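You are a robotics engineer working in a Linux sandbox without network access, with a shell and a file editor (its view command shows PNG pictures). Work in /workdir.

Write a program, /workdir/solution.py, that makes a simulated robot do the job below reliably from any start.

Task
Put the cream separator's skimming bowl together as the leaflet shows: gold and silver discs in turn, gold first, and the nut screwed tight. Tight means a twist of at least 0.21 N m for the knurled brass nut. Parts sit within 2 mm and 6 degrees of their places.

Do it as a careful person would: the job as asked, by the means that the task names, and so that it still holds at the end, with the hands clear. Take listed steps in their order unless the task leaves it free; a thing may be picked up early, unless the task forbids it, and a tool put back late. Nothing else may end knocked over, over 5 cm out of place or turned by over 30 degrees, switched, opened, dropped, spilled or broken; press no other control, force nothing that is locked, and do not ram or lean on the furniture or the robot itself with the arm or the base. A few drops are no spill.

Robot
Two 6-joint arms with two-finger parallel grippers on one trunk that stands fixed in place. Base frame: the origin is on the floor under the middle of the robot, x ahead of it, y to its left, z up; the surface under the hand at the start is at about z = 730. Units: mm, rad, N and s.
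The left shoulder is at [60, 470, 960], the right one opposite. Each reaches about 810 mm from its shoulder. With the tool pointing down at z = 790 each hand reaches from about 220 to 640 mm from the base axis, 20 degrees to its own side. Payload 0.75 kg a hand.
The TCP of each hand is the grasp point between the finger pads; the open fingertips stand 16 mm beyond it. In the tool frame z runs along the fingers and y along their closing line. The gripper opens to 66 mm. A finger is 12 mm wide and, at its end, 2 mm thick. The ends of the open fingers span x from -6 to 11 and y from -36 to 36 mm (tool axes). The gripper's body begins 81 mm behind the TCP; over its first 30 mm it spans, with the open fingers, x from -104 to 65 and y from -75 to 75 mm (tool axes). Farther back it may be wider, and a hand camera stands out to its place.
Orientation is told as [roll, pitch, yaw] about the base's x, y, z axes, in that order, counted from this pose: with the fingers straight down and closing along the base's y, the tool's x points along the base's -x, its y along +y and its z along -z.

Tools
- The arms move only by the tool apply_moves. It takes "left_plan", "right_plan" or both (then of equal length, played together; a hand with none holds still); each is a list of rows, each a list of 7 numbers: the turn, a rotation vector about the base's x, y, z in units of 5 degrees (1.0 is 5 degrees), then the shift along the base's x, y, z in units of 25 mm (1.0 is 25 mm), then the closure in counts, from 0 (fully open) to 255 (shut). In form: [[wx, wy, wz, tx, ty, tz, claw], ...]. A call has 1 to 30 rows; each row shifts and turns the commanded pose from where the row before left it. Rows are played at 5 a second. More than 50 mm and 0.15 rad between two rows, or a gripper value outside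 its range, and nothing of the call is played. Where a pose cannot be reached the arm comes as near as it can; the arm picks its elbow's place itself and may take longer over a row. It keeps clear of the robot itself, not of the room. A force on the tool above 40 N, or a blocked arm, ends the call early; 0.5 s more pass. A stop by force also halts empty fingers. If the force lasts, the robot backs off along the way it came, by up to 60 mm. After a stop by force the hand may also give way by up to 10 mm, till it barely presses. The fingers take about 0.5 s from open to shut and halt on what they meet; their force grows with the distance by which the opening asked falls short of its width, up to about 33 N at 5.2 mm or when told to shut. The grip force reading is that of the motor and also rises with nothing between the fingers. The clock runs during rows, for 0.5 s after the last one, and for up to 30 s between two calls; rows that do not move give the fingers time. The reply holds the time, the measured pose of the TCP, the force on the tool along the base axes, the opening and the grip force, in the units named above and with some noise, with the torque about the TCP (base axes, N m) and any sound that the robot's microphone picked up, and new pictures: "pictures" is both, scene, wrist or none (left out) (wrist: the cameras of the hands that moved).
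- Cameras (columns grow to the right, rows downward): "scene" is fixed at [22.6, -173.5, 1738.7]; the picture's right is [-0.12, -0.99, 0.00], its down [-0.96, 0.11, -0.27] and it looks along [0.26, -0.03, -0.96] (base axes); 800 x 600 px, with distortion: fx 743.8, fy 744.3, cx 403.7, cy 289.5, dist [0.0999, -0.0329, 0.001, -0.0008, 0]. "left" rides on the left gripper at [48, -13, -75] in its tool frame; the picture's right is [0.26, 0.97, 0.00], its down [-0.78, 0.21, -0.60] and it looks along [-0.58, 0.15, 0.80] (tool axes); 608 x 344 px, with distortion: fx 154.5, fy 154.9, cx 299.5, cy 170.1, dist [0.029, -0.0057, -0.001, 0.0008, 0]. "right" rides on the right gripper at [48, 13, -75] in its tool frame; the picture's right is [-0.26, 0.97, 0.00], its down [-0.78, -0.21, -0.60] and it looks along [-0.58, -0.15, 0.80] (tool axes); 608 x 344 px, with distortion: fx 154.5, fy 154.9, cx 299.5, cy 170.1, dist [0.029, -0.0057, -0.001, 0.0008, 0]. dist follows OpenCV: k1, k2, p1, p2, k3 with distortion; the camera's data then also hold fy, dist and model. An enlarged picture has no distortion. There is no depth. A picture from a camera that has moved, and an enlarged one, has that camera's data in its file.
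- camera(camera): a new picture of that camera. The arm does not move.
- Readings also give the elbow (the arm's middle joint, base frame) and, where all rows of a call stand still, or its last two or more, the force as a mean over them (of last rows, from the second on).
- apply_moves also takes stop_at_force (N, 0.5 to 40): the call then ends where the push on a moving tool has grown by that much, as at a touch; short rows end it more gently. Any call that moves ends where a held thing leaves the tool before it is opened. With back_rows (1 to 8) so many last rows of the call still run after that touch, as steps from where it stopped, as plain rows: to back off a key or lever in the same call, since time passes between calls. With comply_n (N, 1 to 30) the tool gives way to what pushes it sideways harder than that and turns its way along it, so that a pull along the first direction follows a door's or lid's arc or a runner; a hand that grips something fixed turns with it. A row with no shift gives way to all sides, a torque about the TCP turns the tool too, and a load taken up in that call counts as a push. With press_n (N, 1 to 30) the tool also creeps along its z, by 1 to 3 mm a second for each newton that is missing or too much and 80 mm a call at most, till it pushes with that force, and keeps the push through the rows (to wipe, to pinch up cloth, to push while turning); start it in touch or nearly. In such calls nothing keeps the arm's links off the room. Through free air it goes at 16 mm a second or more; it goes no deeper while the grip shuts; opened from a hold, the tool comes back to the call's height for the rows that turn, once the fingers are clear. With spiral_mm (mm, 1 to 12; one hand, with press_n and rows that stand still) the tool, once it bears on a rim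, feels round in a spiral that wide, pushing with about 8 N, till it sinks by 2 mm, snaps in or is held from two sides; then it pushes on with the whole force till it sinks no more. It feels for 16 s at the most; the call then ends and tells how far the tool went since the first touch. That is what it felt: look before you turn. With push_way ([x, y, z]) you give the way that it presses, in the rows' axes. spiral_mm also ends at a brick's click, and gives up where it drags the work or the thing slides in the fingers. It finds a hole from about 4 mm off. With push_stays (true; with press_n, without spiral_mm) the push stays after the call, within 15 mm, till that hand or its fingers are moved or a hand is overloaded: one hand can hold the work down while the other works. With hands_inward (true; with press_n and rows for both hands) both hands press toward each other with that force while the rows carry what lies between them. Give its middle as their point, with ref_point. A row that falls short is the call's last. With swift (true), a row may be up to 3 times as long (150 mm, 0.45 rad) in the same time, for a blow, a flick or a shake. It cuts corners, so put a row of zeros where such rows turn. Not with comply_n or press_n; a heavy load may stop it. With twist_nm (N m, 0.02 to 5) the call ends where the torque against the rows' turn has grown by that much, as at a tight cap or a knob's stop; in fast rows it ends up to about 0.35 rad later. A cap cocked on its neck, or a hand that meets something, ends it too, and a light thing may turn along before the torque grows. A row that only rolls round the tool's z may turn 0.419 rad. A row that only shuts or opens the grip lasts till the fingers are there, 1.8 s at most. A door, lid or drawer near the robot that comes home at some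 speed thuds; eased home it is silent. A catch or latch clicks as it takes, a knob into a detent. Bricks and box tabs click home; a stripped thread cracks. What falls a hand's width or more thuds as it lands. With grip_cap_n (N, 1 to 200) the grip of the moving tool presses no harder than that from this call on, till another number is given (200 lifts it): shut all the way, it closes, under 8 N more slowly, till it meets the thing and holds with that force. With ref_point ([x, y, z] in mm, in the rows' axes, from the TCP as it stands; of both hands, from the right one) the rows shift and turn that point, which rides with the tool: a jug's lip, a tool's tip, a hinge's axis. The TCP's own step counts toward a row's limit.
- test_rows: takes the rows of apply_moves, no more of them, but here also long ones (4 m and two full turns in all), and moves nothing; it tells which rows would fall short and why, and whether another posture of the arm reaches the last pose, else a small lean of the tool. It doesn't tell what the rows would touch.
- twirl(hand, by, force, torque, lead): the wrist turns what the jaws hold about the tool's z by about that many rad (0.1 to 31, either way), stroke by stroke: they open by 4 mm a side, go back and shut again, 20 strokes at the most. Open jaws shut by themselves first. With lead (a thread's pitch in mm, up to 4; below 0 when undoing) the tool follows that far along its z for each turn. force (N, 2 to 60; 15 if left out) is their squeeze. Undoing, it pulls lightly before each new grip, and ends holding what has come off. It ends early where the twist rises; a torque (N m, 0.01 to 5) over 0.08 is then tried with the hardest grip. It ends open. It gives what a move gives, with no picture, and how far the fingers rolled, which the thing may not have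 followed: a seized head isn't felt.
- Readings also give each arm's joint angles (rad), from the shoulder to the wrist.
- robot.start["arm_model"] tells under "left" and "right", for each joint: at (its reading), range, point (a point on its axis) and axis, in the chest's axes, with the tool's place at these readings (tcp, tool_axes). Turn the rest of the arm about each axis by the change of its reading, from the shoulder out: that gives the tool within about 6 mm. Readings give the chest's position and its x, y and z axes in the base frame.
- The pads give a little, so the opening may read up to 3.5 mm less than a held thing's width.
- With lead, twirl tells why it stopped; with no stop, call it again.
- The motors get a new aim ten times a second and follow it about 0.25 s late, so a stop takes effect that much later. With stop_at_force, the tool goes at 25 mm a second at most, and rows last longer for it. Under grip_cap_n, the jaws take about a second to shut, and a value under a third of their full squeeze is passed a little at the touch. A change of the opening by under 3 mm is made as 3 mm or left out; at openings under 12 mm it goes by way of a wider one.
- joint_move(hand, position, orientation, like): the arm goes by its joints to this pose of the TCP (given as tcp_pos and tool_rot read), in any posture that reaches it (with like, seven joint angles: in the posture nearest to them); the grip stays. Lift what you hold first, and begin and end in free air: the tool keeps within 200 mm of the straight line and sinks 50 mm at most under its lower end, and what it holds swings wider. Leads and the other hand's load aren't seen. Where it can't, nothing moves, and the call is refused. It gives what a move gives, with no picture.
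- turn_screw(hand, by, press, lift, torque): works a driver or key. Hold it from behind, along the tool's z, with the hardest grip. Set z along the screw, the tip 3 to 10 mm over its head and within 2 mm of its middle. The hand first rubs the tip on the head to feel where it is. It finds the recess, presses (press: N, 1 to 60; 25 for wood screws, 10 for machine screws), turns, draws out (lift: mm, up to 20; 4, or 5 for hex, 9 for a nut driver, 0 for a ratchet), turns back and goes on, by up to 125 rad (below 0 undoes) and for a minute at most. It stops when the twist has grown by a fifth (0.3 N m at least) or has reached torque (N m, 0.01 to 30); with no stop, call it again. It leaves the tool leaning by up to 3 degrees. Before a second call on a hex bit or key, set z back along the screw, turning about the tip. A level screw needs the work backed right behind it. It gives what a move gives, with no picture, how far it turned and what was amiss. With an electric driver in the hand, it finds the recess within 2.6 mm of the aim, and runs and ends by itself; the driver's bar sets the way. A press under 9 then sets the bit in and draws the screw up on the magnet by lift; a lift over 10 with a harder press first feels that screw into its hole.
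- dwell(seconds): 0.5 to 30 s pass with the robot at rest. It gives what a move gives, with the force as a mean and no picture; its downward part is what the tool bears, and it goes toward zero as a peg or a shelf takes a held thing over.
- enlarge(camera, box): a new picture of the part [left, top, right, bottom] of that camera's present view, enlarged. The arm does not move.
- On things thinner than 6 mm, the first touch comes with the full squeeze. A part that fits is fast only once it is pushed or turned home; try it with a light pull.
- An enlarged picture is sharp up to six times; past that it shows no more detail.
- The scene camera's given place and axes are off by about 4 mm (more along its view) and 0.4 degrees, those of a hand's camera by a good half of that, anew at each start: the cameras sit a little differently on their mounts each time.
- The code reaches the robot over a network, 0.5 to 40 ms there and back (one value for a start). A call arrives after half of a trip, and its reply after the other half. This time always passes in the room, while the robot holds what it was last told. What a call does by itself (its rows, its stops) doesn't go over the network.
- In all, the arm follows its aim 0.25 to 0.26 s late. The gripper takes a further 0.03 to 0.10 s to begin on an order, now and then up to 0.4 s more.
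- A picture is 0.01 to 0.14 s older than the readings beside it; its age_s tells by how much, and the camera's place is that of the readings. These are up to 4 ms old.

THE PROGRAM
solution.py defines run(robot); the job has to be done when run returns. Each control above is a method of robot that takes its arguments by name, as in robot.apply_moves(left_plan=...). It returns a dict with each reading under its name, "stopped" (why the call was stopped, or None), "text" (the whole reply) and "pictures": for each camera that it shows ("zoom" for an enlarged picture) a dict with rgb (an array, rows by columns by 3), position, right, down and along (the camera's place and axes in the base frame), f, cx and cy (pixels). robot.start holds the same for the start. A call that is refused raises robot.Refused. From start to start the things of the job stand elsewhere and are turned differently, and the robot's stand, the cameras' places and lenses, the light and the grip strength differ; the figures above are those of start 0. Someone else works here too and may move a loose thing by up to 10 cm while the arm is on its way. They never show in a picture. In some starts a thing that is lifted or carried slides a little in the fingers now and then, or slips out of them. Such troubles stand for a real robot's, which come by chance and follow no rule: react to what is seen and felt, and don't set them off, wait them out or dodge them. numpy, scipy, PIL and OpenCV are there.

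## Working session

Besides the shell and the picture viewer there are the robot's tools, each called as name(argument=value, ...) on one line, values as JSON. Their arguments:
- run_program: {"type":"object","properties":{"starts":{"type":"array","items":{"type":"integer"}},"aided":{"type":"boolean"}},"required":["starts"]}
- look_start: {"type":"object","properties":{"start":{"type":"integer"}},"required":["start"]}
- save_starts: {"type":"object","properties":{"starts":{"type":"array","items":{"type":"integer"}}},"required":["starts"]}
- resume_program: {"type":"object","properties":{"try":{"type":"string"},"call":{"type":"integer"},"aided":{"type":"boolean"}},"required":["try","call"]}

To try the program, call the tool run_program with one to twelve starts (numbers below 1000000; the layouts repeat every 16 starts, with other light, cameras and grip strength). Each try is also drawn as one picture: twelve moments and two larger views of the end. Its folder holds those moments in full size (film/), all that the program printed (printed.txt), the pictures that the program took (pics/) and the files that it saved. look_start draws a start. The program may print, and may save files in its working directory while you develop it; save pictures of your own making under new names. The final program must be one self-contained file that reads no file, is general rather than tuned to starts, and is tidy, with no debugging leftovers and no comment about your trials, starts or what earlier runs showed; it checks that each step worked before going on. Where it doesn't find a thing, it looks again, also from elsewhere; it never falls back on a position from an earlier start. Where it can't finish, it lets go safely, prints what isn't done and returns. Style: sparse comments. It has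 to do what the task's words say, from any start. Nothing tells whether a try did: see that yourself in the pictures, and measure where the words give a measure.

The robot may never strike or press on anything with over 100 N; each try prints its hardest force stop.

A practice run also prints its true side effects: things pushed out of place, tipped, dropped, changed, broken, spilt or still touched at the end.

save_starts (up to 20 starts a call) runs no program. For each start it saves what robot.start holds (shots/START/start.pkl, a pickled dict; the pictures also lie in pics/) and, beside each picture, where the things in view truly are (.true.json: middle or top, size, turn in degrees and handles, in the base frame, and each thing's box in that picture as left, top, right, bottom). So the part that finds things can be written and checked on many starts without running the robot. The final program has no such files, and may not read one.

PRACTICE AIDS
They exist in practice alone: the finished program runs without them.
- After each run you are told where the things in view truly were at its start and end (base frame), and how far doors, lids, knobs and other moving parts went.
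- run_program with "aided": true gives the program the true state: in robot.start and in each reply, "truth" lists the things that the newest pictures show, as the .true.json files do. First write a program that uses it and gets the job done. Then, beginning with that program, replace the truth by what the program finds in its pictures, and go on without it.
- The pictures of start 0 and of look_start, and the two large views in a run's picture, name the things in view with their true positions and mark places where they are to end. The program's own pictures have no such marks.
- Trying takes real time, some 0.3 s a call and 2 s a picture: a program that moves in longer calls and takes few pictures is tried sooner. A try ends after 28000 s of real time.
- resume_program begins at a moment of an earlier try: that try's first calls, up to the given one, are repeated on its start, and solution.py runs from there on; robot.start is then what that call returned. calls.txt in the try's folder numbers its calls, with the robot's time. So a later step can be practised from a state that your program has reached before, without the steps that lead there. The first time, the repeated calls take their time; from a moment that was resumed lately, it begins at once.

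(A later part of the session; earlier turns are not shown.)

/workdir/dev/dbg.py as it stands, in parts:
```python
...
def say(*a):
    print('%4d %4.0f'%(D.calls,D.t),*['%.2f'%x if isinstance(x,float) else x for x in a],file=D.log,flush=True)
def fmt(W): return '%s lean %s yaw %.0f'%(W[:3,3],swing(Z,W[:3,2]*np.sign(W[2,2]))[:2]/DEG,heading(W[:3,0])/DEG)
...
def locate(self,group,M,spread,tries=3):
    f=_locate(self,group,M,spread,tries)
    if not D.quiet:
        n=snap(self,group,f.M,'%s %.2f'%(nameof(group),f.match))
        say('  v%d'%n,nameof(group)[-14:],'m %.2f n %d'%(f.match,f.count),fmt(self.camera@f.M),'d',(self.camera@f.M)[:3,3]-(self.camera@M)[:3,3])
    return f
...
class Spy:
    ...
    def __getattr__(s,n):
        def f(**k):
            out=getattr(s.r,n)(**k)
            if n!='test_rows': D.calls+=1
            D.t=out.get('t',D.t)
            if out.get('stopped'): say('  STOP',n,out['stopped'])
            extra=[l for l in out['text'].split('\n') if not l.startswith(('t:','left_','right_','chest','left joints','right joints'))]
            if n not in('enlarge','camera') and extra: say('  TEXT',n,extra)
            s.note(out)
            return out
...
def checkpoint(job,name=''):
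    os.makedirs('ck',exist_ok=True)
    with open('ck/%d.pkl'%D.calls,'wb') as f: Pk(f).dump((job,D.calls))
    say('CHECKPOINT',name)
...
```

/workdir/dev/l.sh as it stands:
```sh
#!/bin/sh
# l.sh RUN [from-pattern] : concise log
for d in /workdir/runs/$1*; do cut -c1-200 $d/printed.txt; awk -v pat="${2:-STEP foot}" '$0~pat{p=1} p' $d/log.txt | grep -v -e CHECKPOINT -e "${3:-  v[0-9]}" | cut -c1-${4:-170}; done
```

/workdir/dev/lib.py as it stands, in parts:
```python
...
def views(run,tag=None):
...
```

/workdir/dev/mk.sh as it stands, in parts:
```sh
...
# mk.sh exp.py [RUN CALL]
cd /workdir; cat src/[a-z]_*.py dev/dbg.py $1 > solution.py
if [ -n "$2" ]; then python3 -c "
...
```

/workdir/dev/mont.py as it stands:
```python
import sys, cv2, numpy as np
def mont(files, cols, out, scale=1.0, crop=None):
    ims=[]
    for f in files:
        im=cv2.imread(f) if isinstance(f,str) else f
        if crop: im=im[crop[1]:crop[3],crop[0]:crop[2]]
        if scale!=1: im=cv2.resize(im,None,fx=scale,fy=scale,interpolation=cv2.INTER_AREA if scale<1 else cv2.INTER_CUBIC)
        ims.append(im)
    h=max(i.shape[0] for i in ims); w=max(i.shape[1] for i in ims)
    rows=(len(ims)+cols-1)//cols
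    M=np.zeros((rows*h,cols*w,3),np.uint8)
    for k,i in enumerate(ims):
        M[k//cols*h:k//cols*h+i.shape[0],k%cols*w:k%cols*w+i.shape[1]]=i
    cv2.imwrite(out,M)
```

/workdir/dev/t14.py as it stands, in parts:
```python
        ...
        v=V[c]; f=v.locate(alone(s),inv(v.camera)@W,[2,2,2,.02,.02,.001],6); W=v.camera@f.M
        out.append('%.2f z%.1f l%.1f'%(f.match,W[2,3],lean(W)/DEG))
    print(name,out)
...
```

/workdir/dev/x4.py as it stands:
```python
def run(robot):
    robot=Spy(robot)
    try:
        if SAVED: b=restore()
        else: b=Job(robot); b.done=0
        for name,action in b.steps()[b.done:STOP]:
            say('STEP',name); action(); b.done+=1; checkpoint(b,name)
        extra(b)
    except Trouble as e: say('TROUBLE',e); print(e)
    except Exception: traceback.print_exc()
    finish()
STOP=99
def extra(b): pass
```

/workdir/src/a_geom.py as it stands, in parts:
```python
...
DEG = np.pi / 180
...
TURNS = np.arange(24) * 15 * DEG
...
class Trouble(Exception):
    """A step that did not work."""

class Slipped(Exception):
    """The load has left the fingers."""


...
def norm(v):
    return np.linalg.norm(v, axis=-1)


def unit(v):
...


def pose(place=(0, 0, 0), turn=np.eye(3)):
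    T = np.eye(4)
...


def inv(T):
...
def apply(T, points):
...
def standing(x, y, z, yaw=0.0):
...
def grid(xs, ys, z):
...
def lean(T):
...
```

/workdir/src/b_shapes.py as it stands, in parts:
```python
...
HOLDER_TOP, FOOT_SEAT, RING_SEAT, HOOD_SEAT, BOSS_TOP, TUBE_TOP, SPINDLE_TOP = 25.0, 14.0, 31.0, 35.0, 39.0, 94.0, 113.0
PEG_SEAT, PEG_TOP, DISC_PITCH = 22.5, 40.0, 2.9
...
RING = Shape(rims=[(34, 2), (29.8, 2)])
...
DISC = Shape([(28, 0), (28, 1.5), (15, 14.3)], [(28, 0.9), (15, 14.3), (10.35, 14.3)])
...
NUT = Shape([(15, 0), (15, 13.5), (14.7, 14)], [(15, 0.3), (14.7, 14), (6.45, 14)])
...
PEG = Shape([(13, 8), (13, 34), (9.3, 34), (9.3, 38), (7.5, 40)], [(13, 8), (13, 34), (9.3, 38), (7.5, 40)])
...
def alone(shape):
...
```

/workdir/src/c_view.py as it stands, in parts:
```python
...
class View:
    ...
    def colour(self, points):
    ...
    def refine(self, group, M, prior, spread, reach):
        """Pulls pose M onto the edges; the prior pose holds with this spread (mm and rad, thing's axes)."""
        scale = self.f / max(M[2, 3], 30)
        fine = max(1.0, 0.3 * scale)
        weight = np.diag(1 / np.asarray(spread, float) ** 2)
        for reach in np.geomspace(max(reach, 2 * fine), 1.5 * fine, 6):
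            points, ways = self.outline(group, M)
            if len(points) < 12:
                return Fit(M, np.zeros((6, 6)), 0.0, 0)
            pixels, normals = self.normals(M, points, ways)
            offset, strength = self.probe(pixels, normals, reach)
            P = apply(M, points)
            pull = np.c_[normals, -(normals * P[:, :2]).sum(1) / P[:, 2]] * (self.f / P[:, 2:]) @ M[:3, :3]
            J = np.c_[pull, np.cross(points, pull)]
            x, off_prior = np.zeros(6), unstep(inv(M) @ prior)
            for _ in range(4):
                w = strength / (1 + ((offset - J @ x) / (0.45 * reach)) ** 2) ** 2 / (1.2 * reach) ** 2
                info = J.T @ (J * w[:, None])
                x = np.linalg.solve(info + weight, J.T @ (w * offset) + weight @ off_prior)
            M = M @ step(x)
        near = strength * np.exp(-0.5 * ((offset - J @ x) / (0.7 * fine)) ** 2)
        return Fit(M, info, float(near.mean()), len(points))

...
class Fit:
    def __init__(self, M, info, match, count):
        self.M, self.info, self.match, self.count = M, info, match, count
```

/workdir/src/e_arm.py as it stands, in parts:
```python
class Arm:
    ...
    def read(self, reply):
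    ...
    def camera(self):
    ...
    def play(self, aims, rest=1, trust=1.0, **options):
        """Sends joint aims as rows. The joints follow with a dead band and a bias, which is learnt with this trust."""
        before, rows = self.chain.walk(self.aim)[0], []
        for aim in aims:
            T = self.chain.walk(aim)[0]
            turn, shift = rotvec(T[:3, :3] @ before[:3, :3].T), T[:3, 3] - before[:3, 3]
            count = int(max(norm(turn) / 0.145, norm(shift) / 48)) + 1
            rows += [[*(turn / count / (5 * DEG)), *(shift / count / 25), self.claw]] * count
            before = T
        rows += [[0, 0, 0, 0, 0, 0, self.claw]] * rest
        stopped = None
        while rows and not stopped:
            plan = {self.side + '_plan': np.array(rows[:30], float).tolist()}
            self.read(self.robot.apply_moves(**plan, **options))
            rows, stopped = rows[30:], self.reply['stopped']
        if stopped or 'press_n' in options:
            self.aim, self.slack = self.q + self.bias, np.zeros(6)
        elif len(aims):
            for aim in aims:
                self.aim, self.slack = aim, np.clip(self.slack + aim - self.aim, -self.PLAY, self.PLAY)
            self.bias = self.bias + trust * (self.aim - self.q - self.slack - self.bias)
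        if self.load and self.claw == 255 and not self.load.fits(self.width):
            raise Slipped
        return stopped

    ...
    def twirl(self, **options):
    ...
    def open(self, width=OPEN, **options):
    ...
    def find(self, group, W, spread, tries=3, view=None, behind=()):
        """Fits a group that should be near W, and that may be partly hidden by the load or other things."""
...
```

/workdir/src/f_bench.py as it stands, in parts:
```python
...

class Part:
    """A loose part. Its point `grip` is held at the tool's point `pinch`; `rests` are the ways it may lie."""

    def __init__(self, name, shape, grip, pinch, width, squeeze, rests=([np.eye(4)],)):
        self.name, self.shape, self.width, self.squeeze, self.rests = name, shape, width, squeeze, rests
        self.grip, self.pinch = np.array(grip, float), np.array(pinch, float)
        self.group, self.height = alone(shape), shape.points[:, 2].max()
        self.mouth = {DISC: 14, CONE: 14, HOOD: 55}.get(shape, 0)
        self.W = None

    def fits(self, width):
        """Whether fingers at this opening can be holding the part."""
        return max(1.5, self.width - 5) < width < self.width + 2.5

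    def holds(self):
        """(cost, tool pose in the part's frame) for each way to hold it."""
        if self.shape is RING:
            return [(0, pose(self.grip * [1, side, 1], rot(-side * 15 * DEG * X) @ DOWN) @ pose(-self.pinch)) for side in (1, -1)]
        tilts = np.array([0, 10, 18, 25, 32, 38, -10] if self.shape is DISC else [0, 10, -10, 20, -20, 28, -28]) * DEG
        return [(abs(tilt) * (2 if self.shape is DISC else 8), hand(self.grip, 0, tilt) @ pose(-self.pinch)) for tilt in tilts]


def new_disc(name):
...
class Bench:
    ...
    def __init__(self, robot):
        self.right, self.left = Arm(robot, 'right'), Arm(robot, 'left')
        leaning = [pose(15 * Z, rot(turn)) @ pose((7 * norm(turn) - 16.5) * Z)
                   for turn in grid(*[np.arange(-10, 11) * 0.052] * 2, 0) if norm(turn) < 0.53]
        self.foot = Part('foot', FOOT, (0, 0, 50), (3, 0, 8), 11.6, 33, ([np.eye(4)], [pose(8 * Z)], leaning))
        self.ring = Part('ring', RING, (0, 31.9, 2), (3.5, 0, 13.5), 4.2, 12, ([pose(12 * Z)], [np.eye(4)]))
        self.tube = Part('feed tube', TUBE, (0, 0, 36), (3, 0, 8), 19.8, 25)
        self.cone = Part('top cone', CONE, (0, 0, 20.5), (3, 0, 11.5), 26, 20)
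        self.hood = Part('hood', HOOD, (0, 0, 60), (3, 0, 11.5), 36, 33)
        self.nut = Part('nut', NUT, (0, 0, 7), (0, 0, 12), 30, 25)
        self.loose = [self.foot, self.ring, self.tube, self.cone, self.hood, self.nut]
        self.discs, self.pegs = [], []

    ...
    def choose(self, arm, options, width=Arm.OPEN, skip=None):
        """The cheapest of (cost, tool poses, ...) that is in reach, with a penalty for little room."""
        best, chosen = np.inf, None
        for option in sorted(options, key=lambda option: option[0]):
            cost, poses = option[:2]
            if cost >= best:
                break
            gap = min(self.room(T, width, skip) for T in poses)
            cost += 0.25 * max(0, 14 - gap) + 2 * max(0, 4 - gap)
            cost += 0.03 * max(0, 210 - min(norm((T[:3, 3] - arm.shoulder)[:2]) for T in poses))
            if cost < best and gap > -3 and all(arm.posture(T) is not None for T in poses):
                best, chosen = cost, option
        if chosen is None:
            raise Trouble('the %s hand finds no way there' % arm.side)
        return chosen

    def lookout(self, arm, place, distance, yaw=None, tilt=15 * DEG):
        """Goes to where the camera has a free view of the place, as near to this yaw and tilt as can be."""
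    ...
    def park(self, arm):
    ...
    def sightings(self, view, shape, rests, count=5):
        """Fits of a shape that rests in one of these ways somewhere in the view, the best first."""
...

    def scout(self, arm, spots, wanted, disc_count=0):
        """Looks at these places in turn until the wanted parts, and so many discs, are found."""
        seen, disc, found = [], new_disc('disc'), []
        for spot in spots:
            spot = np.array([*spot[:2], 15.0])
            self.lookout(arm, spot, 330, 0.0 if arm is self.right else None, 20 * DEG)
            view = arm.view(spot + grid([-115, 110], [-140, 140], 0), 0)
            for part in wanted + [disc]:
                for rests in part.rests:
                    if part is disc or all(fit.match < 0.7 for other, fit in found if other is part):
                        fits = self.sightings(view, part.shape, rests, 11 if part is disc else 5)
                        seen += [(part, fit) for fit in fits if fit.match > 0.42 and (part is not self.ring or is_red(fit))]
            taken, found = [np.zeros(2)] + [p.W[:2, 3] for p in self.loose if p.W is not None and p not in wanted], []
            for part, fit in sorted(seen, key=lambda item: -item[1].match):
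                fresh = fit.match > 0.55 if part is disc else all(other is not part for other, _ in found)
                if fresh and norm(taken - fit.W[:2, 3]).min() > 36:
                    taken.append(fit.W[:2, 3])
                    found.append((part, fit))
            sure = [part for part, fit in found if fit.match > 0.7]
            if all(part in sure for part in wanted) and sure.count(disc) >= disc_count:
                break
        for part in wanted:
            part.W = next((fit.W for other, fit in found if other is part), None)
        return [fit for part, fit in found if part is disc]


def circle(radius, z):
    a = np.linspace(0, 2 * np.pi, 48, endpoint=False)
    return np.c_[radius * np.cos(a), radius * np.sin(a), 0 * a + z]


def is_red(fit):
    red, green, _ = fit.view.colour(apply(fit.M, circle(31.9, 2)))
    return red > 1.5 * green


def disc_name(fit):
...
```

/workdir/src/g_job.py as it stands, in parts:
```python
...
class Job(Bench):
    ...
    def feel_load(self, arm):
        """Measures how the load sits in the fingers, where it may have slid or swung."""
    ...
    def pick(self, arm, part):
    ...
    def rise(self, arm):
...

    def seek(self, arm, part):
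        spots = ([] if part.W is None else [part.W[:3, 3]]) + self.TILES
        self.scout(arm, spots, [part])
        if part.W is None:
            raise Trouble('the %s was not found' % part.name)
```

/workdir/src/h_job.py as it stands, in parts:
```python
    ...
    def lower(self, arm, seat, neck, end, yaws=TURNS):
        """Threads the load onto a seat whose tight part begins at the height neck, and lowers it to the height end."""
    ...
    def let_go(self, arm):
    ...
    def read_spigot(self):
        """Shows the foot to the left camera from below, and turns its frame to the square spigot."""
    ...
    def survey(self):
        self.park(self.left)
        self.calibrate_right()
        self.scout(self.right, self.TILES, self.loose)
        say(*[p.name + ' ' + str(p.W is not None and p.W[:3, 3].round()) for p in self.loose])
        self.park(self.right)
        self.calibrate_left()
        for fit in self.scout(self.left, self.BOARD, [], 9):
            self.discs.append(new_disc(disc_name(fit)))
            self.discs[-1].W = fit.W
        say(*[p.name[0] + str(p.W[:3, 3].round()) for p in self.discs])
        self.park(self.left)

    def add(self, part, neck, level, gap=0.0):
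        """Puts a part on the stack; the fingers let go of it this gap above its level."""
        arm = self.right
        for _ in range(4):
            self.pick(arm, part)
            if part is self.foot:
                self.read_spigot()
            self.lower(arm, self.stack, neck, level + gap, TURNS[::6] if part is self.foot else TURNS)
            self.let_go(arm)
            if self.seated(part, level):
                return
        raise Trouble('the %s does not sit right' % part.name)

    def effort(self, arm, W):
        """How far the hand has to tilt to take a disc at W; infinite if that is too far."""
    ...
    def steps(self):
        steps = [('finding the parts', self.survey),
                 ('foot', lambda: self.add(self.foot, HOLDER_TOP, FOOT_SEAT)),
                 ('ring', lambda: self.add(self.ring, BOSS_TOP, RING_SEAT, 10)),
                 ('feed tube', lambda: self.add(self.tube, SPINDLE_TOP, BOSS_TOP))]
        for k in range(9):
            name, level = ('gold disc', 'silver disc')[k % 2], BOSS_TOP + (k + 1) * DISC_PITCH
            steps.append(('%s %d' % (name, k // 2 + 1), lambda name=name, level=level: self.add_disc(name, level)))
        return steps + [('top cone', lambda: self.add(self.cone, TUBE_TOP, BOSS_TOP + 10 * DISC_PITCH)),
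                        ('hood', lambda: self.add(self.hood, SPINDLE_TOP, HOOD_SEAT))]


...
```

```bash
cd /workdir; dev/l.sh 023 . XXX 300 | sed 's/lean //; s/yaw //'
```

```text
the nut was not found
 441  670   TEXT apply_moves ['stops so far: 5, the hardest at 47 N']
 442  670   v1 NUT m 0.59 n 34 [ -64.4 -338.    -0.3] [ 0. -0.] -0 d [ 1.1 -1.9 -0.1]
 443  675   TEXT apply_moves ['stops so far: 5, the hardest at 47 N']
 444  675   v2 NUT m 0.51 n 106 [ -67.7 -336.    -1.3] [-0.1 -0. ] 0 d [-3.3  2.  -1. ]
 445  680   TEXT apply_moves ['stops so far: 5, the hardest at 47 N']
 446  680   v3 NUT m 0.00 n 0 [ -67.7 -336.    -1.3] [-0.  0.] 0 d [0. 0. 0.]
 447  681   TEXT apply_moves ['stops so far: 5, the hardest at 47 N']
 448  685   TEXT apply_moves ['stops so far: 5, the hardest at 47 N']
 450  690   TEXT apply_moves ['stops so far: 5, the hardest at 47 N']
 452  697   TEXT apply_moves ['stops so far: 5, the hardest at 47 N']
 454  702   TEXT apply_moves ['stops so far: 5, the hardest at 47 N']
 456  708   TEXT apply_moves ['stops so far: 5, the hardest at 47 N']
 458  712   TEXT apply_moves ['right hand out of reach, approached as far as the arm can: row 17 (row 17: joint 5 at its end (1 is at the shoulder); short by 5.0 mm and 0.07 rad)', 'stops so far: 5, the hardest at 47 N']
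 459  713   TEXT apply_moves ['right hand out of reach, approached as far as the arm can: row 1 (row 1: joint 5 at its end (1 is at the shoulder); short by 6.0 mm and 0.07 rad)', 'stops so far: 5, the hardest at 47 N']
 461  715   TEXT apply_moves ['right hand out of reach, approached as far as the arm can: row 4 (row 4: joint 5 at its end (1 is at the shoulder); short by 10.0 mm and 0.052 rad)', 'stops so far: 5, the hardest at 47 N']
 462  715   TEXT apply_moves ['right hand out of reach, approached as far as the arm can: row 1 (row 1: joint 5 at its end (1 is at the shoulder); short by 20.0 mm and 0.105 rad)', 'stops so far: 5, the hardest at 47 N']
 464  717   TEXT apply_moves ['right hand out of reach, approached as far as the arm can: row 6 (row 6: joint 5 at its end (1 is at the shoulder); short by 7.0 mm and 0.035 rad)', 'stops so far: 5, the hardest at 47 N']
 465  719   TEXT apply_moves ['stops so far: 5, the hardest at 47 N']
 467  726   TEXT apply_moves ['stops so far: 5, the hardest at 47 N']
 468  727   TEXT apply_moves ['stops so far: 5, the hardest at 47 N']
 470  730   TEXT apply_moves ['right hand out of reach, approached as far as the arm can: row 10 (row 10: joint 5 at its end (1 is at the shoulder); short by 20.0 mm and 0.087 rad)', 'stops so far: 5, the hardest at 47 N']
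 471  731   TEXT apply_moves ['stops so far: 5, the hardest at 47 N']
 473  733   TEXT apply_moves ["right hand out of reach, approached as far as the arm can: row 3 (row 3: the arm would meet the robot's body; short by 10.0 mm and 0.052 rad)", 'stops so far: 5, the hardest at 47 N']
 474  734   TEXT apply_moves ['right hand out of reach, approached as far as the arm can: row 1 (row 1: joint 5 at its end (1 is at the shoulder); short by 15.0 mm and 0.07 rad)', 'stops so far: 5, the hardest at 47 N']
 475  734   v4 NUT m 0.00 n 0 [ -67.7 -334.5   -0.3] [-0.1  0.2] -0 d [0. 0. 0.]
 476  735   TEXT apply_moves ['stops so far: 5, the hardest at 47 N']
 477  736   TEXT apply_moves ['right hand out of reach, approached as far as the arm can: row 3 (row 3: joint 5 at its end (1 is at the shoulder); short by 34.0 mm and 0.105 rad)', 'stops so far: 5, the hardest at 47 N']
 478  737   TEXT apply_moves ["right hand out of reach, approached as far as the arm can: row 1 (row 1: the arm would meet the robot's body; short by 3.0 mm and 0.017 rad)", 'stops so far: 5, the hardest at 47 N']
 480  739   TEXT apply_moves ['right hand out of reach, approached as far as the arm can: row 4 (row 4: joint 5 at its end (1 is at the shoulder); short by 5.0 mm and 0.035 rad)', 'stops so far: 5, the hardest at 47 N']
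 482  741   TEXT apply_moves ['right hand out of reach, approached as far as the arm can: row 3 (row 3: joint 5 at its end (1 is at the shoulder); short by 35.0 mm and 0.087 rad)', 'stops so far: 5, the hardest at 47 N']
 484  746   TEXT apply_moves ['right hand out of reach, approached as far as the arm can: row 14 (row 14: joint 1 at its end (1 is at the shoulder); short by 13.0 mm and 0.035 rad)', 'stops so far: 5, the hardest at 47 N']
 485  748   TEXT apply_moves ['stops so far: 5, the hardest at 47 N']
 487  751   TEXT apply_moves ['right hand out of reach, approached as far as the arm can: row 4 (row 4: joint 5 at its end (1 is at the shoulder); short by 7.0 mm and 0.017 rad)', 'stops so far: 5, the hardest at 47 N']
 488  753   TEXT apply_moves ['right hand out of reach, approached as far as the arm can: row 6 (row 6: joint 6 at its end (1 is at the shoulder); short by 10.0 mm and 0.052 rad)', 'stops so far: 5, the hardest at 47 N']
 490  756   TEXT apply_moves ['right hand out of reach, approached as far as the arm can: row 9 (row 9: joint 1, 6 at its end (1 is at the shoulder); short by 5.0 mm and 0.0 rad)', 'stops so far: 5, the hardest at 47 N']
 491  758   TEXT apply_moves ['stops so far: 5, the hardest at 47 N']
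 493  761   TEXT apply_moves ['right hand out of reach, approached as far as the arm can: row 4 (row 4: joint 5 at its end (1 is at the shoulder); short by 22.0 mm and 0.052 rad)', 'stops so far: 5, the hardest at 47 N']
 494  763   TEXT apply_moves ['right hand out of reach, approached as far as the arm can: row 8 (row 8: joint 1, 6 at its end (1 is at the shoulder); short by 26.0 mm and 0.052 rad)', 'stops so far: 5, the hardest at 47 N']
 495  764   TEXT apply_moves ['right hand out of reach, approached as far as the arm can: row 1 (row 1: joint 1, 6 at its end (1 is at the shoulder); short by 33.0 mm and 0.07 rad)', 'stops so far: 5, the hardest at 47 N']
 497  768   TEXT apply_moves ['right hand out of reach, approached as far as the arm can: row 13 (row 13: joint 2 at its end (1 is at the shoulder); short by 30.0 mm and 0.07 rad)', 'stops so far: 5, the hardest at 47 N']
 498  772   TEXT apply_moves ['right hand out of reach, approached as far as the arm can: row 17 (row 17: joint 4 at its end (1 is at the shoulder); short by 32.0 mm and 0.105 rad)', 'stops so far: 5, the hardest at 47 N']
 500  774   TEXT apply_moves ["right hand out of reach, approached as far as the arm can: row 7 (row 7: the arm would meet the robot's body; short by 15.0 mm and 0.035 rad)", 'stops so far: 5, the hardest at 47 N']
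 501  776   TEXT apply_moves ['stops so far: 5, the hardest at 47 N']
 503  779   TEXT apply_moves ["right hand out of reach, approached as far as the arm can: row 9 (row 9: the arm would meet the robot's body; short by 12.0 mm and 0.07 rad)", 'stops so far: 5, the hardest at 47 N']
 504  779 TROUBLE the nut was not found
```

```bash
cd /workdir; wc -l runs/022*/calls.txt runs/023*/calls.txt; sed -n '1,2p;53,55p' runs/022*/calls.txt | cut -c1-150; tail -2 runs/022*/calls.txt| cut -c1-150; awk 'NR==FNR{a[$1]=$2;next} ($1 in a) && (a[$1]-$2>0.15||$2-a[$1]>0.15){print $1,a[$1],$0; if(++n>3) exit}' runs/022*/calls.txt runs/023*/calls.txt | cut -c1-200; grep -n -i stop runs/023*/calls.txt | head -5 | cut -c1-200
```

```text
  440 runs/022_start0/calls.txt
  504 runs/023_start0/calls.txt
  944 total
1 4.9 s apply_moves
2 8.4 s apply_moves
53 127.9 s apply_moves
54 131.7 s apply_moves
55 131.7 s enlarge
439 648.7 s apply_moves
440 648.8 s enlarge
128 249.1 128 243.9 s apply_moves
129 249.1 129 243.9 s enlarge
130 249.3 130 244.1 s enlarge
131 251.0 131 245.8 s apply_moves
```

View /workdir/runs/023_start0/film.png

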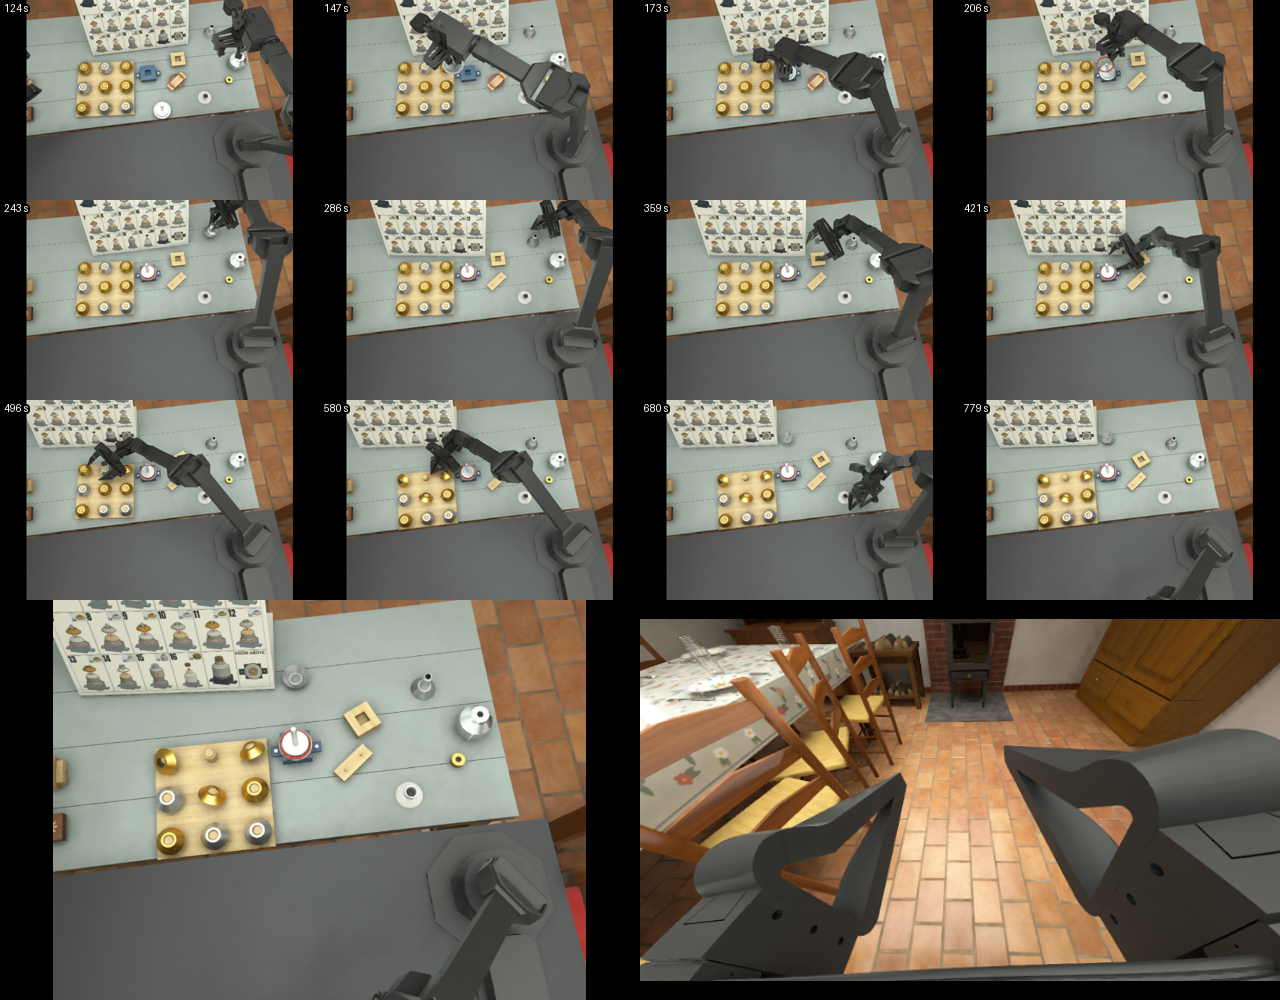

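```bash
cd /workdir
python3 - <<'E'
def sub(f,a,b,n=1):
    s=open(f).read(); assert a in s,(f,a); open(f,'w').write(s.replace(a,b) if n==0 else s.replace(a,b,n))
sub('src/e_arm.py','''        if self.load and self.claw == 255''','''        if np.abs(self.aim - self.q).max() > 0.2:
            raise Trouble('the %s arm does not follow' % self.side)
        if self.load and self.claw == 255''')
s=open('src/f_bench.py').read()
i=s.index('\n    def scout('); j=s.index('def circle(')
s=s[:i]+'''    def scout(self, arm, spots, wanted):
        """Looks at these places in turn until the wanted parts are found. Those not found are left without a pose."""
        seen, found = [], {}
        others = [np.zeros(2)] + [part.W[:2, 3] for part in self.loose + self.discs if part.W is not None and part not in wanted]
        for count, spot in enumerate(spots):
            spot = np.array([*spot[:2], 15.0])
            try:
                self.lookout(arm, spot, 330, 0.0 if arm is self.right else None, 20 * DEG)
            except NoWay:
                continue
            view = arm.view(spot + grid([-115, 110], [-140, 140], 0), 0)
            for part in {part.shape: part for part in wanted}.values():
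                for rests in part.rests:
                    if any(other.shape is part.shape and found.get(other, UNSEEN).match < 0.7 for other in wanted):
                        fits = self.sightings(view, part.shape, rests, 12 if part.shape is DISC else 5)
                        seen += [(colour_name(part, fit), fit) for fit in fits if fit.match > (0.55 if part.shape is DISC else 0.42)]
            taken, found = list(others), {}
            for name, fit in sorted(seen, key=lambda item: -item[1].match):
                part = next((part for part in wanted if part.name == name and part not in found), None)
                if part and norm(taken - fit.W[:2, 3]).min() > 36:
                    taken.append(fit.W[:2, 3])
                    found[part] = fit
            if all(found.get(part, UNSEEN).match > (0.7 if count < 3 else 0.55) for part in wanted):
                break
        for part in wanted:
            part.W = found[part].W if part in found else None
        say('SCOUT', arm.side, count + 1, *['%s %s %.2f;' % (p.name[:4], np.r_[f.W[:3, 3], lean(f.W) / DEG].round().astype(int), f.match) for p, f in found.items()])


'''+s[j:s.index('def is_red(')]+'''def colour_name(part, fit):
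    """What the fitted thing is, going by its colour too."""
    if part.shape is RING:
        red, green, _ = fit.view.colour(apply(fit.M, circle(31.9, 2)))
        return part.name if red > 1.5 * green else None
    if part.shape is DISC:
        red, _, blue = fit.view.colour(apply(fit.M, circle(21, 8))) + 10
        return 'gold disc' if red > 1.7 * blue else 'silver disc'
    return part.name
'''
s=s.replace("raise Trouble('the %s hand finds no way there' % arm.side)","raise NoWay('the %s hand finds no way there' % arm.side)")
s=s.replace("self.discs, self.pegs = [], []","self.discs, self.pegs = [new_disc(name) for name in DISCS], []")
s=s.replace("class Part:","DISCS = (['gold disc', 'silver disc'] * 5)[:9]\n\n\nclass Part:")
open('src/f_bench.py','w').write(s)
sub('src/c_view.py','''        self.M, self.info, self.match, self.count = M, info, match, count
''','''        self.M, self.info, self.match, self.count = M, info, match, count


UNSEEN = Fit(np.eye(4), np.zeros((6, 6)), 0.0, 0)
''')
sub('src/c_view.py','return Fit(M, np.zeros((6, 6)), 0.0, 0)','return Fit(M, np.zeros((6, 6)), 0.0, 0)')
sub('src/a_geom.py','''class Slipped(''','''class NoWay(Trouble):
    """A pose that is out of reach or too close to other things."""


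class Slipped(''')
sub('src/h_job.py','''        say(*[p.name + ' ' + str(p.W is not None and p.W[:3, 3].round()) for p in self.loose])
''','')
sub('src/h_job.py','''        for fit in self.scout(self.left, self.BOARD, [], 9):
            self.discs.append(new_disc(disc_name(fit)))
            self.discs[-1].W = fit.W
        say(*[p.name[0] + str(p.W[:3, 3].round()) for p in self.discs])
''','''        self.scout(self.left, self.BOARD, self.discs)
''')
sub('src/h_job.py','''            self.pick(arm, part)
            if part is self.foot:
                self.read_spigot()
            self.lower(arm, self.stack, neck, level + gap, TURNS[::6] if part is self.foot else TURNS)
            self.let_go(arm)
''','''            try:
                self.pick(arm, part)
                if part is self.foot:
                    self.read_spigot()
                self.lower(arm, self.stack, neck, level + gap, TURNS[::6] if part is self.foot else TURNS)
            except Slipped:
                self.retrieve(arm)
                continue
            self.let_go(arm)
''')
sub('src/g_job.py','''    def seek(self, arm, part):''','''    def retrieve(self, arm):
        """Looks for the load below where it slipped."""
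        part, arm.load = arm.load, None
        part.W = arm.tool @ arm.held
        say('SLIPPED', part.name, fmt(part.W))
        arm.open()
        self.rise(arm)
        self.park(self.right if arm is self.left else self.left)
        self.seek(arm, part)

    def seek(self, arm, part):''')
sub('src/h_job.py','''        for k in range(9):
            name, level = ('gold disc', 'silver disc')[k % 2], BOSS_TOP + (k + 1) * DISC_PITCH
''','''        for k, name in enumerate(DISCS):
            level = BOSS_TOP + (k + 1) * DISC_PITCH
''')
sub('dev/dbg.py',"""'left joints','right joints'))]""","""'left joints','right joints','stops so far'))]""")
E
cat > dev/x5.py <<'E'
def extra(b):
    a=b.right
    b.pick(a,b.nut)
    b.lower(a,b.stack,SPINDLE_TOP,SPINDLE_TOP-3)
    b.feel_load(a); checkpoint(b); a.load=None
    for k in range(4):
        a.twirl(by=3 if k==0 else 25,force=25,torque=0.3,lead=1.75)
        say('TW',fmt(a.tool),a.width,a.reply['right_contact_force'],a.reply['right_moment'])
        f=a.find(alone(NUT),standing(*b.stack.W[:2,3],(a.tool@a.held)[2,3]),[1.5,1.5,3,.03,.03,.01])
        if a.reply['stopped']: break
    a.open(); b.rise(a)
    f=a.find(alone(NUT),standing(*b.stack.W[:2,3],103),[1.5,1.5,3,.03,.03,.01])
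E
cat dev/x4.py dev/x5.py > dev/x6.py; dev/mk.sh dev/x6.py
```

```text
(no output)
```

run_program(starts=[1,2], aided=true)

```text
start 1: the program ran to its end; ended at 910 s after 530 calls; force stops 0; side effects: none; picture: runs/024_start1/film.png
truly, at the start (base frame, mm): bowl foot with spindle middle [462.0, -198.0, 778.0], turned -83.0 degrees; red sealing ring middle [321.0, -332.0, 744.0], turned -88.0 degrees; feed tube middle [481.0, -470.0, 757.0], turned -91.0 degrees; gold cone disc middle [372.0, 100.0, 760.0], turned -97.0 degrees; silver cone disc middle [275.0, 24.0, 760.0], turned -97.0 degrees; gold cone disc middle [295.0, 197.0, 760.0], turned -97.0 degrees; silver cone disc middle [458.0, 90.0, 760.0], turned -97.0 degrees; gold cone disc middle [362.0, 14.0, 760.0], turned -97.0 degrees; silver cone disc middle [382.0, 187.0, 760.0], turned -97.0 degrees; gold cone disc middle [448.0, 4.0, 760.0], turned -97.0 degrees; silver cone disc middle [285.0, 110.0, 760.0], turned -97.0 degrees; gold cone disc middle [468.0, 177.0, 760.0], turned -97.0 degrees; white top cone middle [295.0, -446.0, 743.0], turned -7.0 degrees; bowl hood middle [381.0, -457.0, 763.0], turned 2.0 degrees; knurled brass nut middle [345.0, -567.0, 737.0], turned 141.0 degrees; pegged draining board middle [372.0, 100.0, 750.0], turned -97.0 degrees
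truly, at the end (base frame, mm): bowl foot with spindle middle [405.0, -160.0, 793.0], turned -88.0 degrees; red sealing ring middle [405.0, -161.0, 763.0], turned -123.0 degrees; feed tube middle [405.0, -161.0, 796.0], turned -48.0 degrees; gold cone disc middle [405.0, -161.0, 785.0], turned -113.0 degrees; silver cone disc middle [406.0, -160.0, 782.0], turned -114.0 degrees; gold cone disc middle [405.0, -161.0, 802.0], turned -114.0 degrees; silver cone disc middle [405.0, -160.0, 799.0], turned -127.0 degrees; gold cone disc middle [405.0, -161.0, 779.0], turned -109.0 degrees; silver cone disc middle [405.0, -161.0, 793.0], turned -127.0 degrees; gold cone disc middle [405.0, -161.0, 791.0], turned -96.0 degrees; silver cone disc middle [405.0, -160.0, 788.0], turned -126.0 degrees; gold cone disc middle [405.0, -161.0, 796.0], turned -157.0 degrees; white top cone middle [405.0, -161.0, 811.0], turned 43.0 degrees; bowl hood middle [404.0, -160.0, 798.0], turned 48.0 degrees; knurled brass nut middle [405.0, -160.0, 839.0], turned -165.0 degrees; square socket rest middle [455.0, -280.0, 740.0], turned -91.0 degrees

start 2: the program ran to its end; ended at 619 s after 433 calls; force stops 0; side effects: none; picture: runs/024_start2/film.png
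truly, at the start (base frame, mm): bowl foot with spindle middle [278.0, -148.0, 779.0], turned 150.0 degrees; red sealing ring middle [340.0, -323.0, 744.0], turned -93.0 degrees; feed tube middle [345.0, -460.0, 757.0], turned 113.0 degrees; gold cone disc middle [371.0, 59.0, 760.0], turned -98.0 degrees; silver cone disc middle [273.0, -16.0, 760.0], turned -98.0 degrees; gold cone disc middle [296.0, 156.0, 760.0], turned -98.0 degrees; silver cone disc middle [457.0, 47.0, 760.0], turned -98.0 degrees; gold cone disc middle [360.0, -28.0, 760.0], turned -98.0 degrees; silver cone disc middle [382.0, 145.0, 760.0], turned -98.0 degrees; gold cone disc middle [446.0, -39.0, 760.0], turned -98.0 degrees; silver cone disc middle [285.0, 70.0, 760.0], turned -98.0 degrees; gold cone disc middle [469.0, 134.0, 760.0], turned -98.0 degrees; white top cone middle [249.0, -304.0, 743.0], turned 142.0 degrees; bowl hood middle [464.0, -443.0, 763.0], turned -23.0 degrees; knurled brass nut middle [244.0, -537.0, 737.0], turned 0.0 degrees; pegged draining board middle [371.0, 59.0, 750.0], turned -98.0 degrees
truly, at the end (base frame, mm): bowl foot with spindle middle [405.0, -160.0, 793.0], turned 180.0 degrees; red sealing ring middle [405.0, -160.0, 763.0], turned -124.0 degrees; feed tube middle [406.0, -160.0, 796.0], turned 156.0 degrees; gold cone disc middle [406.0, -160.0, 785.0], turned -113.0 degrees; silver cone disc middle [406.0, -161.0, 782.0], turned -113.0 degrees; gold cone disc middle [406.0, -161.0, 796.0], turned -97.0 degrees; silver cone disc middle [406.0, -161.0, 793.0], turned -96.0 degrees; gold cone disc middle [406.0, -160.0, 779.0], turned -113.0 degrees; silver cone disc middle [406.0, -160.0, 799.0], turned -126.0 degrees; gold cone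 disc middle [406.0, -160.0, 790.0], turned -97.0 degrees; silver cone disc middle [406.0, -160.0, 787.0], turned -113.0 degrees; gold cone disc middle [274.0, -18.0, 762.0], turned -100.0 degrees; white top cone middle [249.0, -304.0, 743.0], turned 142.0 degrees; bowl hood middle [464.0, -443.0, 763.0], turned -23.0 degrees; knurled brass nut middle [244.0, -537.0, 737.0], turned 0.0 degrees; short end board middle [405.0, 395.0, 769.0], turned -90.0 degrees
the gold disc was not found
```

```bash
cd /workdir; cat > dev/s.sh <<'E'
#!/bin/sh
# s.sh RUN : events only
for d in /workdir/runs/$1*; do echo "== $d"; tail -4 $d/printed.txt | cut -c1-200; awk '/SCOUT|SLIPPED|TROUBLE|STOP|TEXT|TW|NOTE/{print} /INSIDE/{if($4>3.5)print} /SEATED/{n=NF; s=$0; if (match(s,/[0-9.]+ 0\.[0-9]+ \[/)){split(substr(s,RSTART,RLENGTH),a," "); if(a[2]<0.62) print}}' $d/log.txt | sed 's/lean //; s/yaw //; s/  */ /g' | cut -c1-${2:-260}; done
E
chmod +x dev/s.sh; dev/s.sh 024 330
```

```text
== /workdir/runs/024_start1
 23 60 SCOUT right 4 feed [ 74 -311 1 0] 0.88; top [-111 -286 0 0] 0.85; ring [ -79 -176 2 1] 0.79; hood [ -26 -297 -1 0] 0.78; foot [ 58 -61 5 27] 0.64; nut [ -63 -406 0 0] 0.62;
 42 97 SCOUT left 3 gold [-32 262 23 0] 0.96; gold [-43 175 23 0] 0.96; silv [-22 348 23 0] 0.93; silv [-119 272 23 0] 0.90; gold [ 44 165 23 0] 0.89; silv [-129 185 23 0] 0.87; gold [ 65 338 23 0] 0.87; silv [ 54 251 24 0] 0.84; gold [-109 358 23 0] 0.73;
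 80 158 SCOUT right 1 ring [ -81 -172 3 1] 0.75;
 520 739 TEXT twirl ['fingers rolled: 3.002', 'strokes: 3']
 520 739 TW [ -0.4 1. 129.5] [0. 0.5] 175 44.80 [0.5, 0.1, 1.2] [-0.06, 0.06, 0.01]
 522 800 TEXT twirl ['fingers rolled: 17.628', 'strokes: 7']
 522 800 TW [ 0.3 0.5 129.4] [-0.3 0.8] 67 44.30 [-1.1, -1.5, 0.6] [-0.03, 0.02, 0.01]
 524 859 TEXT twirl ['fingers rolled: 15.708', 'strokes: 6']
 524 859 TW [ -0.4 1.4 128.2] [-0.2 0.5] 70 44.30 [-1.0, -1.7, -0.3] [0.0, -0.09, 0.02]
 526 908 STOP twirl the twist at the wrist rose to the torque asked for
 526 908 TEXT twirl ['fingers rolled: 4.887', 'strokes: 4', 'stopped: the twist at the wrist rose to the torque asked for']
 526 908 TW [ 1.3 0.7 128.1] [-0.1 0.6] -156 65.80 [1.5, 1.2, 0.1] [-0.09, 0.03, -0.01]
== /workdir/runs/024_start2
the gold disc was not found
 23 54 SCOUT right 4 top [-157 -145 -1 0] 0.95; foot [-128 12 0 0] 0.87; hood [ 62 -284 0 1] 0.84; feed [ -59 -302 1 0] 0.80; ring [ -64 -164 12 1] 0.77; nut [-159 -379 -1 0] 0.56;
 42 87 SCOUT left 3 gold [-110 318 22 0] 0.95; gold [-34 220 22 0] 0.93; silv [-121 232 23 0] 0.93; gold [-46 133 22 0] 0.92; silv [-132 145 23 0] 0.91; silv [-23 307 23 0] 0.88; silv [ 52 208 23 0] 0.84; gold [ 40 122 23 0] 0.81; gold [ 63 295 22 0] 0.81;
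 48 100 SCOUT right 1 foot [-150 -50 0 0] 0.85;
 77 151 INSIDE 5.22 [-0.2 0.3 24.2] [-0.2 0.2] 90 [-4.7, -4.2, 13.7]
 433 619 SCOUT right 10
 433 619 TROUBLE the gold disc was not found
```

```bash
cd /workdir; awk '/STEP gold disc 5/{p=1} p' runs/024_start2/log.txt | sed 's/lean //; s/yaw //; s/  */ /g' | cut -c1-130 | head -24; echo; awk '/STEP ring/{p=1} /STEP feed/{p=0} p' runs/024_start1/log.txt | sed 's/lean //; s/yaw //; s/  */ /g' | cut -c1-110 | head -12; tail -24 runs/024_start1/log.txt | grep -v -e TEXT -e TW -e STOP| sed 's/lean //; s/yaw //; s/  */ /g' | cut -c1-110 | tail -16
```

```text
 410 571 STEP gold disc 5
 412 575 v127 DISC m 0.25 n 150 [-130.8 140.9 23.2] [-0.2 -0.1] 60 d [ 1.4 -4.6 0.1]
 433 619 SCOUT right 10
 433 619 TROUBLE the gold disc was not found

 75 150 STEP ring
 77 154 v24 RING m 0.49 n 145 [ -82.8 -174.1 3.8] [ 0. -0.4] 30 d [-3.4 1.5 1.5]
 80 158 SCOUT right 1 ring [ -81 -172 3 1] 0.75;
 82 162 v25 RING m 0.61 n 145 [ -82.3 -174. 7.2] [ 0. -0.5] 30 d [-1.4 -2.4 4.2]
 84 166 v26 RING m 0.64 n 99 [ -84. -171.1 10.5] [-0.1 -0.3] 81 d [-1.6 2.9 3.3]
 86 167 v27 RING m 0.66 n 93 [ -84.2 -170.6 11.1] [-0. -0.2] 81 d [-0.2 0.6 0.6]
 88 170 AT ring [ 0.7 -1.3 -0.4]
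 89 172 GRIP ring 3.80 11.80
 90 173 LIFT [ 2.4 -0.5 4.8]
 92 175 v28 RING m 0.50 n 64 [ -81.6 -169.9 44.9] [-0.4 -0.7] 81 d [0.3 1.5 0.5]
 92 175 v29 RING m 0.51 n 64 [ -81.9 -169.9 45.5] [ 0.3 -0.8] 81 d [0. 0. 0.2]
 92 175 HELD [ 3.2 -31.7 22.2] [-14.3 0.8] -179 [ 2.2 -0.8 31. ]
 508 711 LIFT [ 1.3 -0.7 2.5]
 510 712 v160 NUT m 0.70 n 91 [ -61.9 -407.9 34.4] [0.1 0.1] -15 d [0.3 0.3 0.5]
 510 712 HELD [-0. -0.7 19.6] [-0.1 0.7] -179 [-0.6 -0.2 30.1]
 512 718 v161 NUT m 0.81 n 90 [ -0.4 -2.1 143.5] [-0.8 -0.4] 45 d [-0.1 -0.1 0.3]
 513 718 v162 DISC+CONE+HOOD m 0.57 n 226 [-0.9 0.1 0.1] [ 0.1 -0.4] -0 d [-0.3 0.5 0.1]
 517 722 HOVER nut [ -0.7 0.6 116.2] [-0.4 0.5] 45 [-0.9 0.1]
 518 724 INSIDE -1.23 [ -0.8 -0.8 108.8] [-0.9 0.6] 45 [0.7, 1.1, 3.4]
 518 724 END -1.23 [ -0.8 -0.8 108.8] [-0.9 0.6] 45 [0.7, 1.1, 3.4]
 519 724 v163 NUT m 0.77 n 89 [ -0.2 -0. 116.1] [-0.5 0.4] 45 d [0.5 0.7 0.3]
 519 724 CHECKPOINT 
 521 739 v164 NUT m 0.66 n 106 [ -0.4 -0.1 109.4] [0.9 0.6] 0 d [ 0.5 -0.2 -1.1]
 523 800 v165 NUT m 0.61 n 107 [ -1.4 0. 106.6] [-0.1 -0.5] 0 d [-0.4 -0.1 -3.8]
 525 859 v166 NUT m 0.53 n 106 [ -0.8 0.1 103.5] [-0.1 -0.4] 0 d [ 0.2 0. -5.7]
 527 908 v167 NUT m 0.41 n 106 [ -1.3 -0. 104.1] [ 0.1 -0.5] -0 d [-0.4 -0.1 -5. ]
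 530 910 v168 NUT m 0.64 n 106 [ -0.4 0. 101.6] [-0.3 0.6] -0 d [ 0.5 -0.1 -1.4]
```

```bash
cd /workdir; awk '/STEP silver disc 4/{p=1} /STEP gold disc 5/{p=0} p' runs/024_start2/log.txt | sed 's/lean //; s/yaw //; s/  */ /g' | cut -c1-110 | grep -e PEG -e HOVER -e END -e HELD | head -12; python3 - <<'E'
import sys; sys.path.insert(0,'/workdir/dev')
from mont import mont
import re
L=open('/workdir/runs/024_start2/log.txt').read()
n=int(re.findall(r'v(\d+) PEG',L)[-1])
mont(['/workdir/runs/024_start2/v/%04d.jpg'%k for k in (n,127)]+['/workdir/runs/024_start1/v/%04d.jpg'%k for k in (24,28,167,168)],3,'/workdir/dev/m0.png',0.7)
E
```

```text
 397 555 HELD [ 4.1 -0.1 13.3] [0.6 9.6] 180 [-1. -2.9 21.2]
 404 565 HOVER silver disc [ 0. -0.3 83.6] [ 0.4 -0.5] 45 [-0.3 -0.5]
 406 568 END 0.55 [-1.1 0. 66.8] [ 0.5 -0.2] 45 [-0.2, 0.1, 1.8]
```

View /workdir/dev/m0.png

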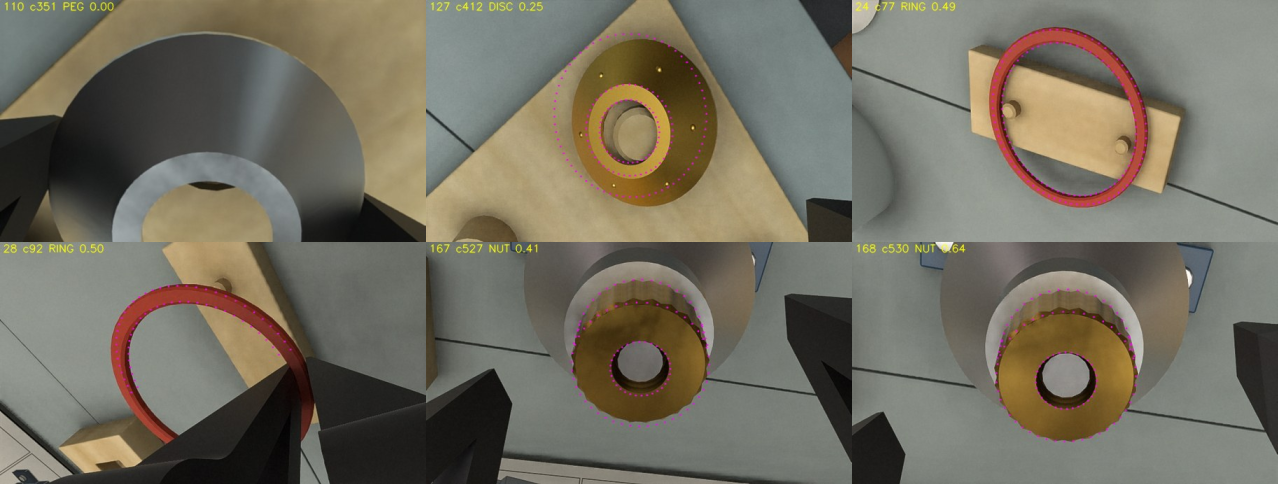

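```bash
cd /workdir; for d in runs/024_start1 runs/024_start2; do stat -c '%y %n' $d/pics/$(ls $d/pics | head -1) $d/v/0001.jpg $d/v/0060.jpg $d/v/0120.jpg $d/log.txt | cut -c12-19,36-; done
cat > dev/t16.py <<'E'
import sys; sys.path.insert(0,'dev')
from lib import *
class Ring(Shape):
    def __init__(s,rho,R=31.9,h=2.05,hz=2.0):
        super().__init__(rims=[(R,2)]); s.rho,s.R,s.h,s.hz=rho,R,h,hz
    def edges(s,eye):
        n=unit(np.cross(s.ways,eye-s.points)); out=np.cross(s.ways,Z)
        o=s.rho*n+(s.h-s.rho)*np.tanh(8*(n*out).sum(1))[:,None]*out+(s.hz-s.rho)*np.tanh(8*n[:,2:])*Z
        return np.vstack([s.points+o,s.points-o]),np.vstack([s.ways]*2)
V,tr=views('024_start1'); V={v.d['call']:v for v in V}
C=[(77,(-84,-171,12)),(82,(-84,-171,12)),(84,(-84,-171,12)),(86,(-84,-171,12)),(92,(-81.6,-170,45))]
for name,s in [('old',RING)]+[(a,Ring(*a)) for a in [(2,),(1.2,),(0.6,),(0.1,),(0.6,32,2),(0.1,32,2),(0.1,31.75,2.25),(0.6,31.75,2.25),(0.6,31.5,2.5),(0.1,31.5,2.5)]]:
    out=[]
    for c,p in C:
        v=V[c]; f=v.locate(alone(s),inv(v.camera)@pose(p),[1.5,1.5,2,.02,.02,.001],4); out.append('%.2f z%.1f'%(f.match,(v.camera@f.M)[2,3]))
    print(name,out)
E
python3 dev/t16.py
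```

```text
00:00:00 runs/024_start1/pics/000_left.json
08:19:38 runs/024_start1/v/0001.jpg
08:24:53 runs/024_start1/v/0060.jpg
08:29:41 runs/024_start1/v/0120.jpg
08:55:54 runs/024_start1/log.txt
00:00:00 runs/024_start2/pics/000_left.json
08:19:37 runs/024_start2/v/0001.jpg
08:24:36 runs/024_start2/v/0060.jpg
08:29:03 runs/024_start2/v/0120.jpg
08:30:17 runs/024_start2/log.txt
old ['0.64 z10.8', '0.68 z11.1', '0.67 z11.8', '0.65 z11.3', '0.51 z44.2']
(2,) ['0.71 z10.1', '0.71 z10.8', '0.71 z10.8', '0.73 z11.1', '0.43 z44.2']
(1.2,) ['0.69 z9.8', '0.71 z10.4', '0.68 z10.4', '0.68 z11.2', '0.40 z44.5']
(0.6,) ['0.78 z9.2', '0.80 z9.8', '0.79 z10.7', '0.80 z10.9', '0.43 z45.0']
(0.1,) ['0.67 z9.0', '0.66 z9.6', '0.69 z10.5', '0.62 z11.0', '0.37 z44.7']
(0.6, 32, 2) ['0.75 z9.0', '0.78 z9.6', '0.79 z10.7', '0.79 z10.9', '0.40 z44.8']
(0.1, 32, 2) ['0.66 z9.1', '0.74 z9.1', '0.67 z10.6', '0.66 z10.5', '0.39 z44.5']
(0.1, 31.75, 2.25) ['0.59 z9.7', '0.63 z9.0', '0.61 z11.3', '0.62 z10.3', '0.40 z44.9']
(0.6, 31.75, 2.25) ['0.79 z9.1', '0.77 z9.7', '0.77 z10.8', '0.74 z10.8', '0.45 z45.0']
(0.6, 31.5, 2.5) ['0.49 z12.2', '0.54 z10.4', '0.54 z10.6', '0.56 z10.9', '0.35 z45.0']
(0.1, 31.5, 2.5) ['0.51 z9.9', '0.52 z10.3', '0.56 z10.3', '0.57 z10.6', '0.31 z44.9']
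```

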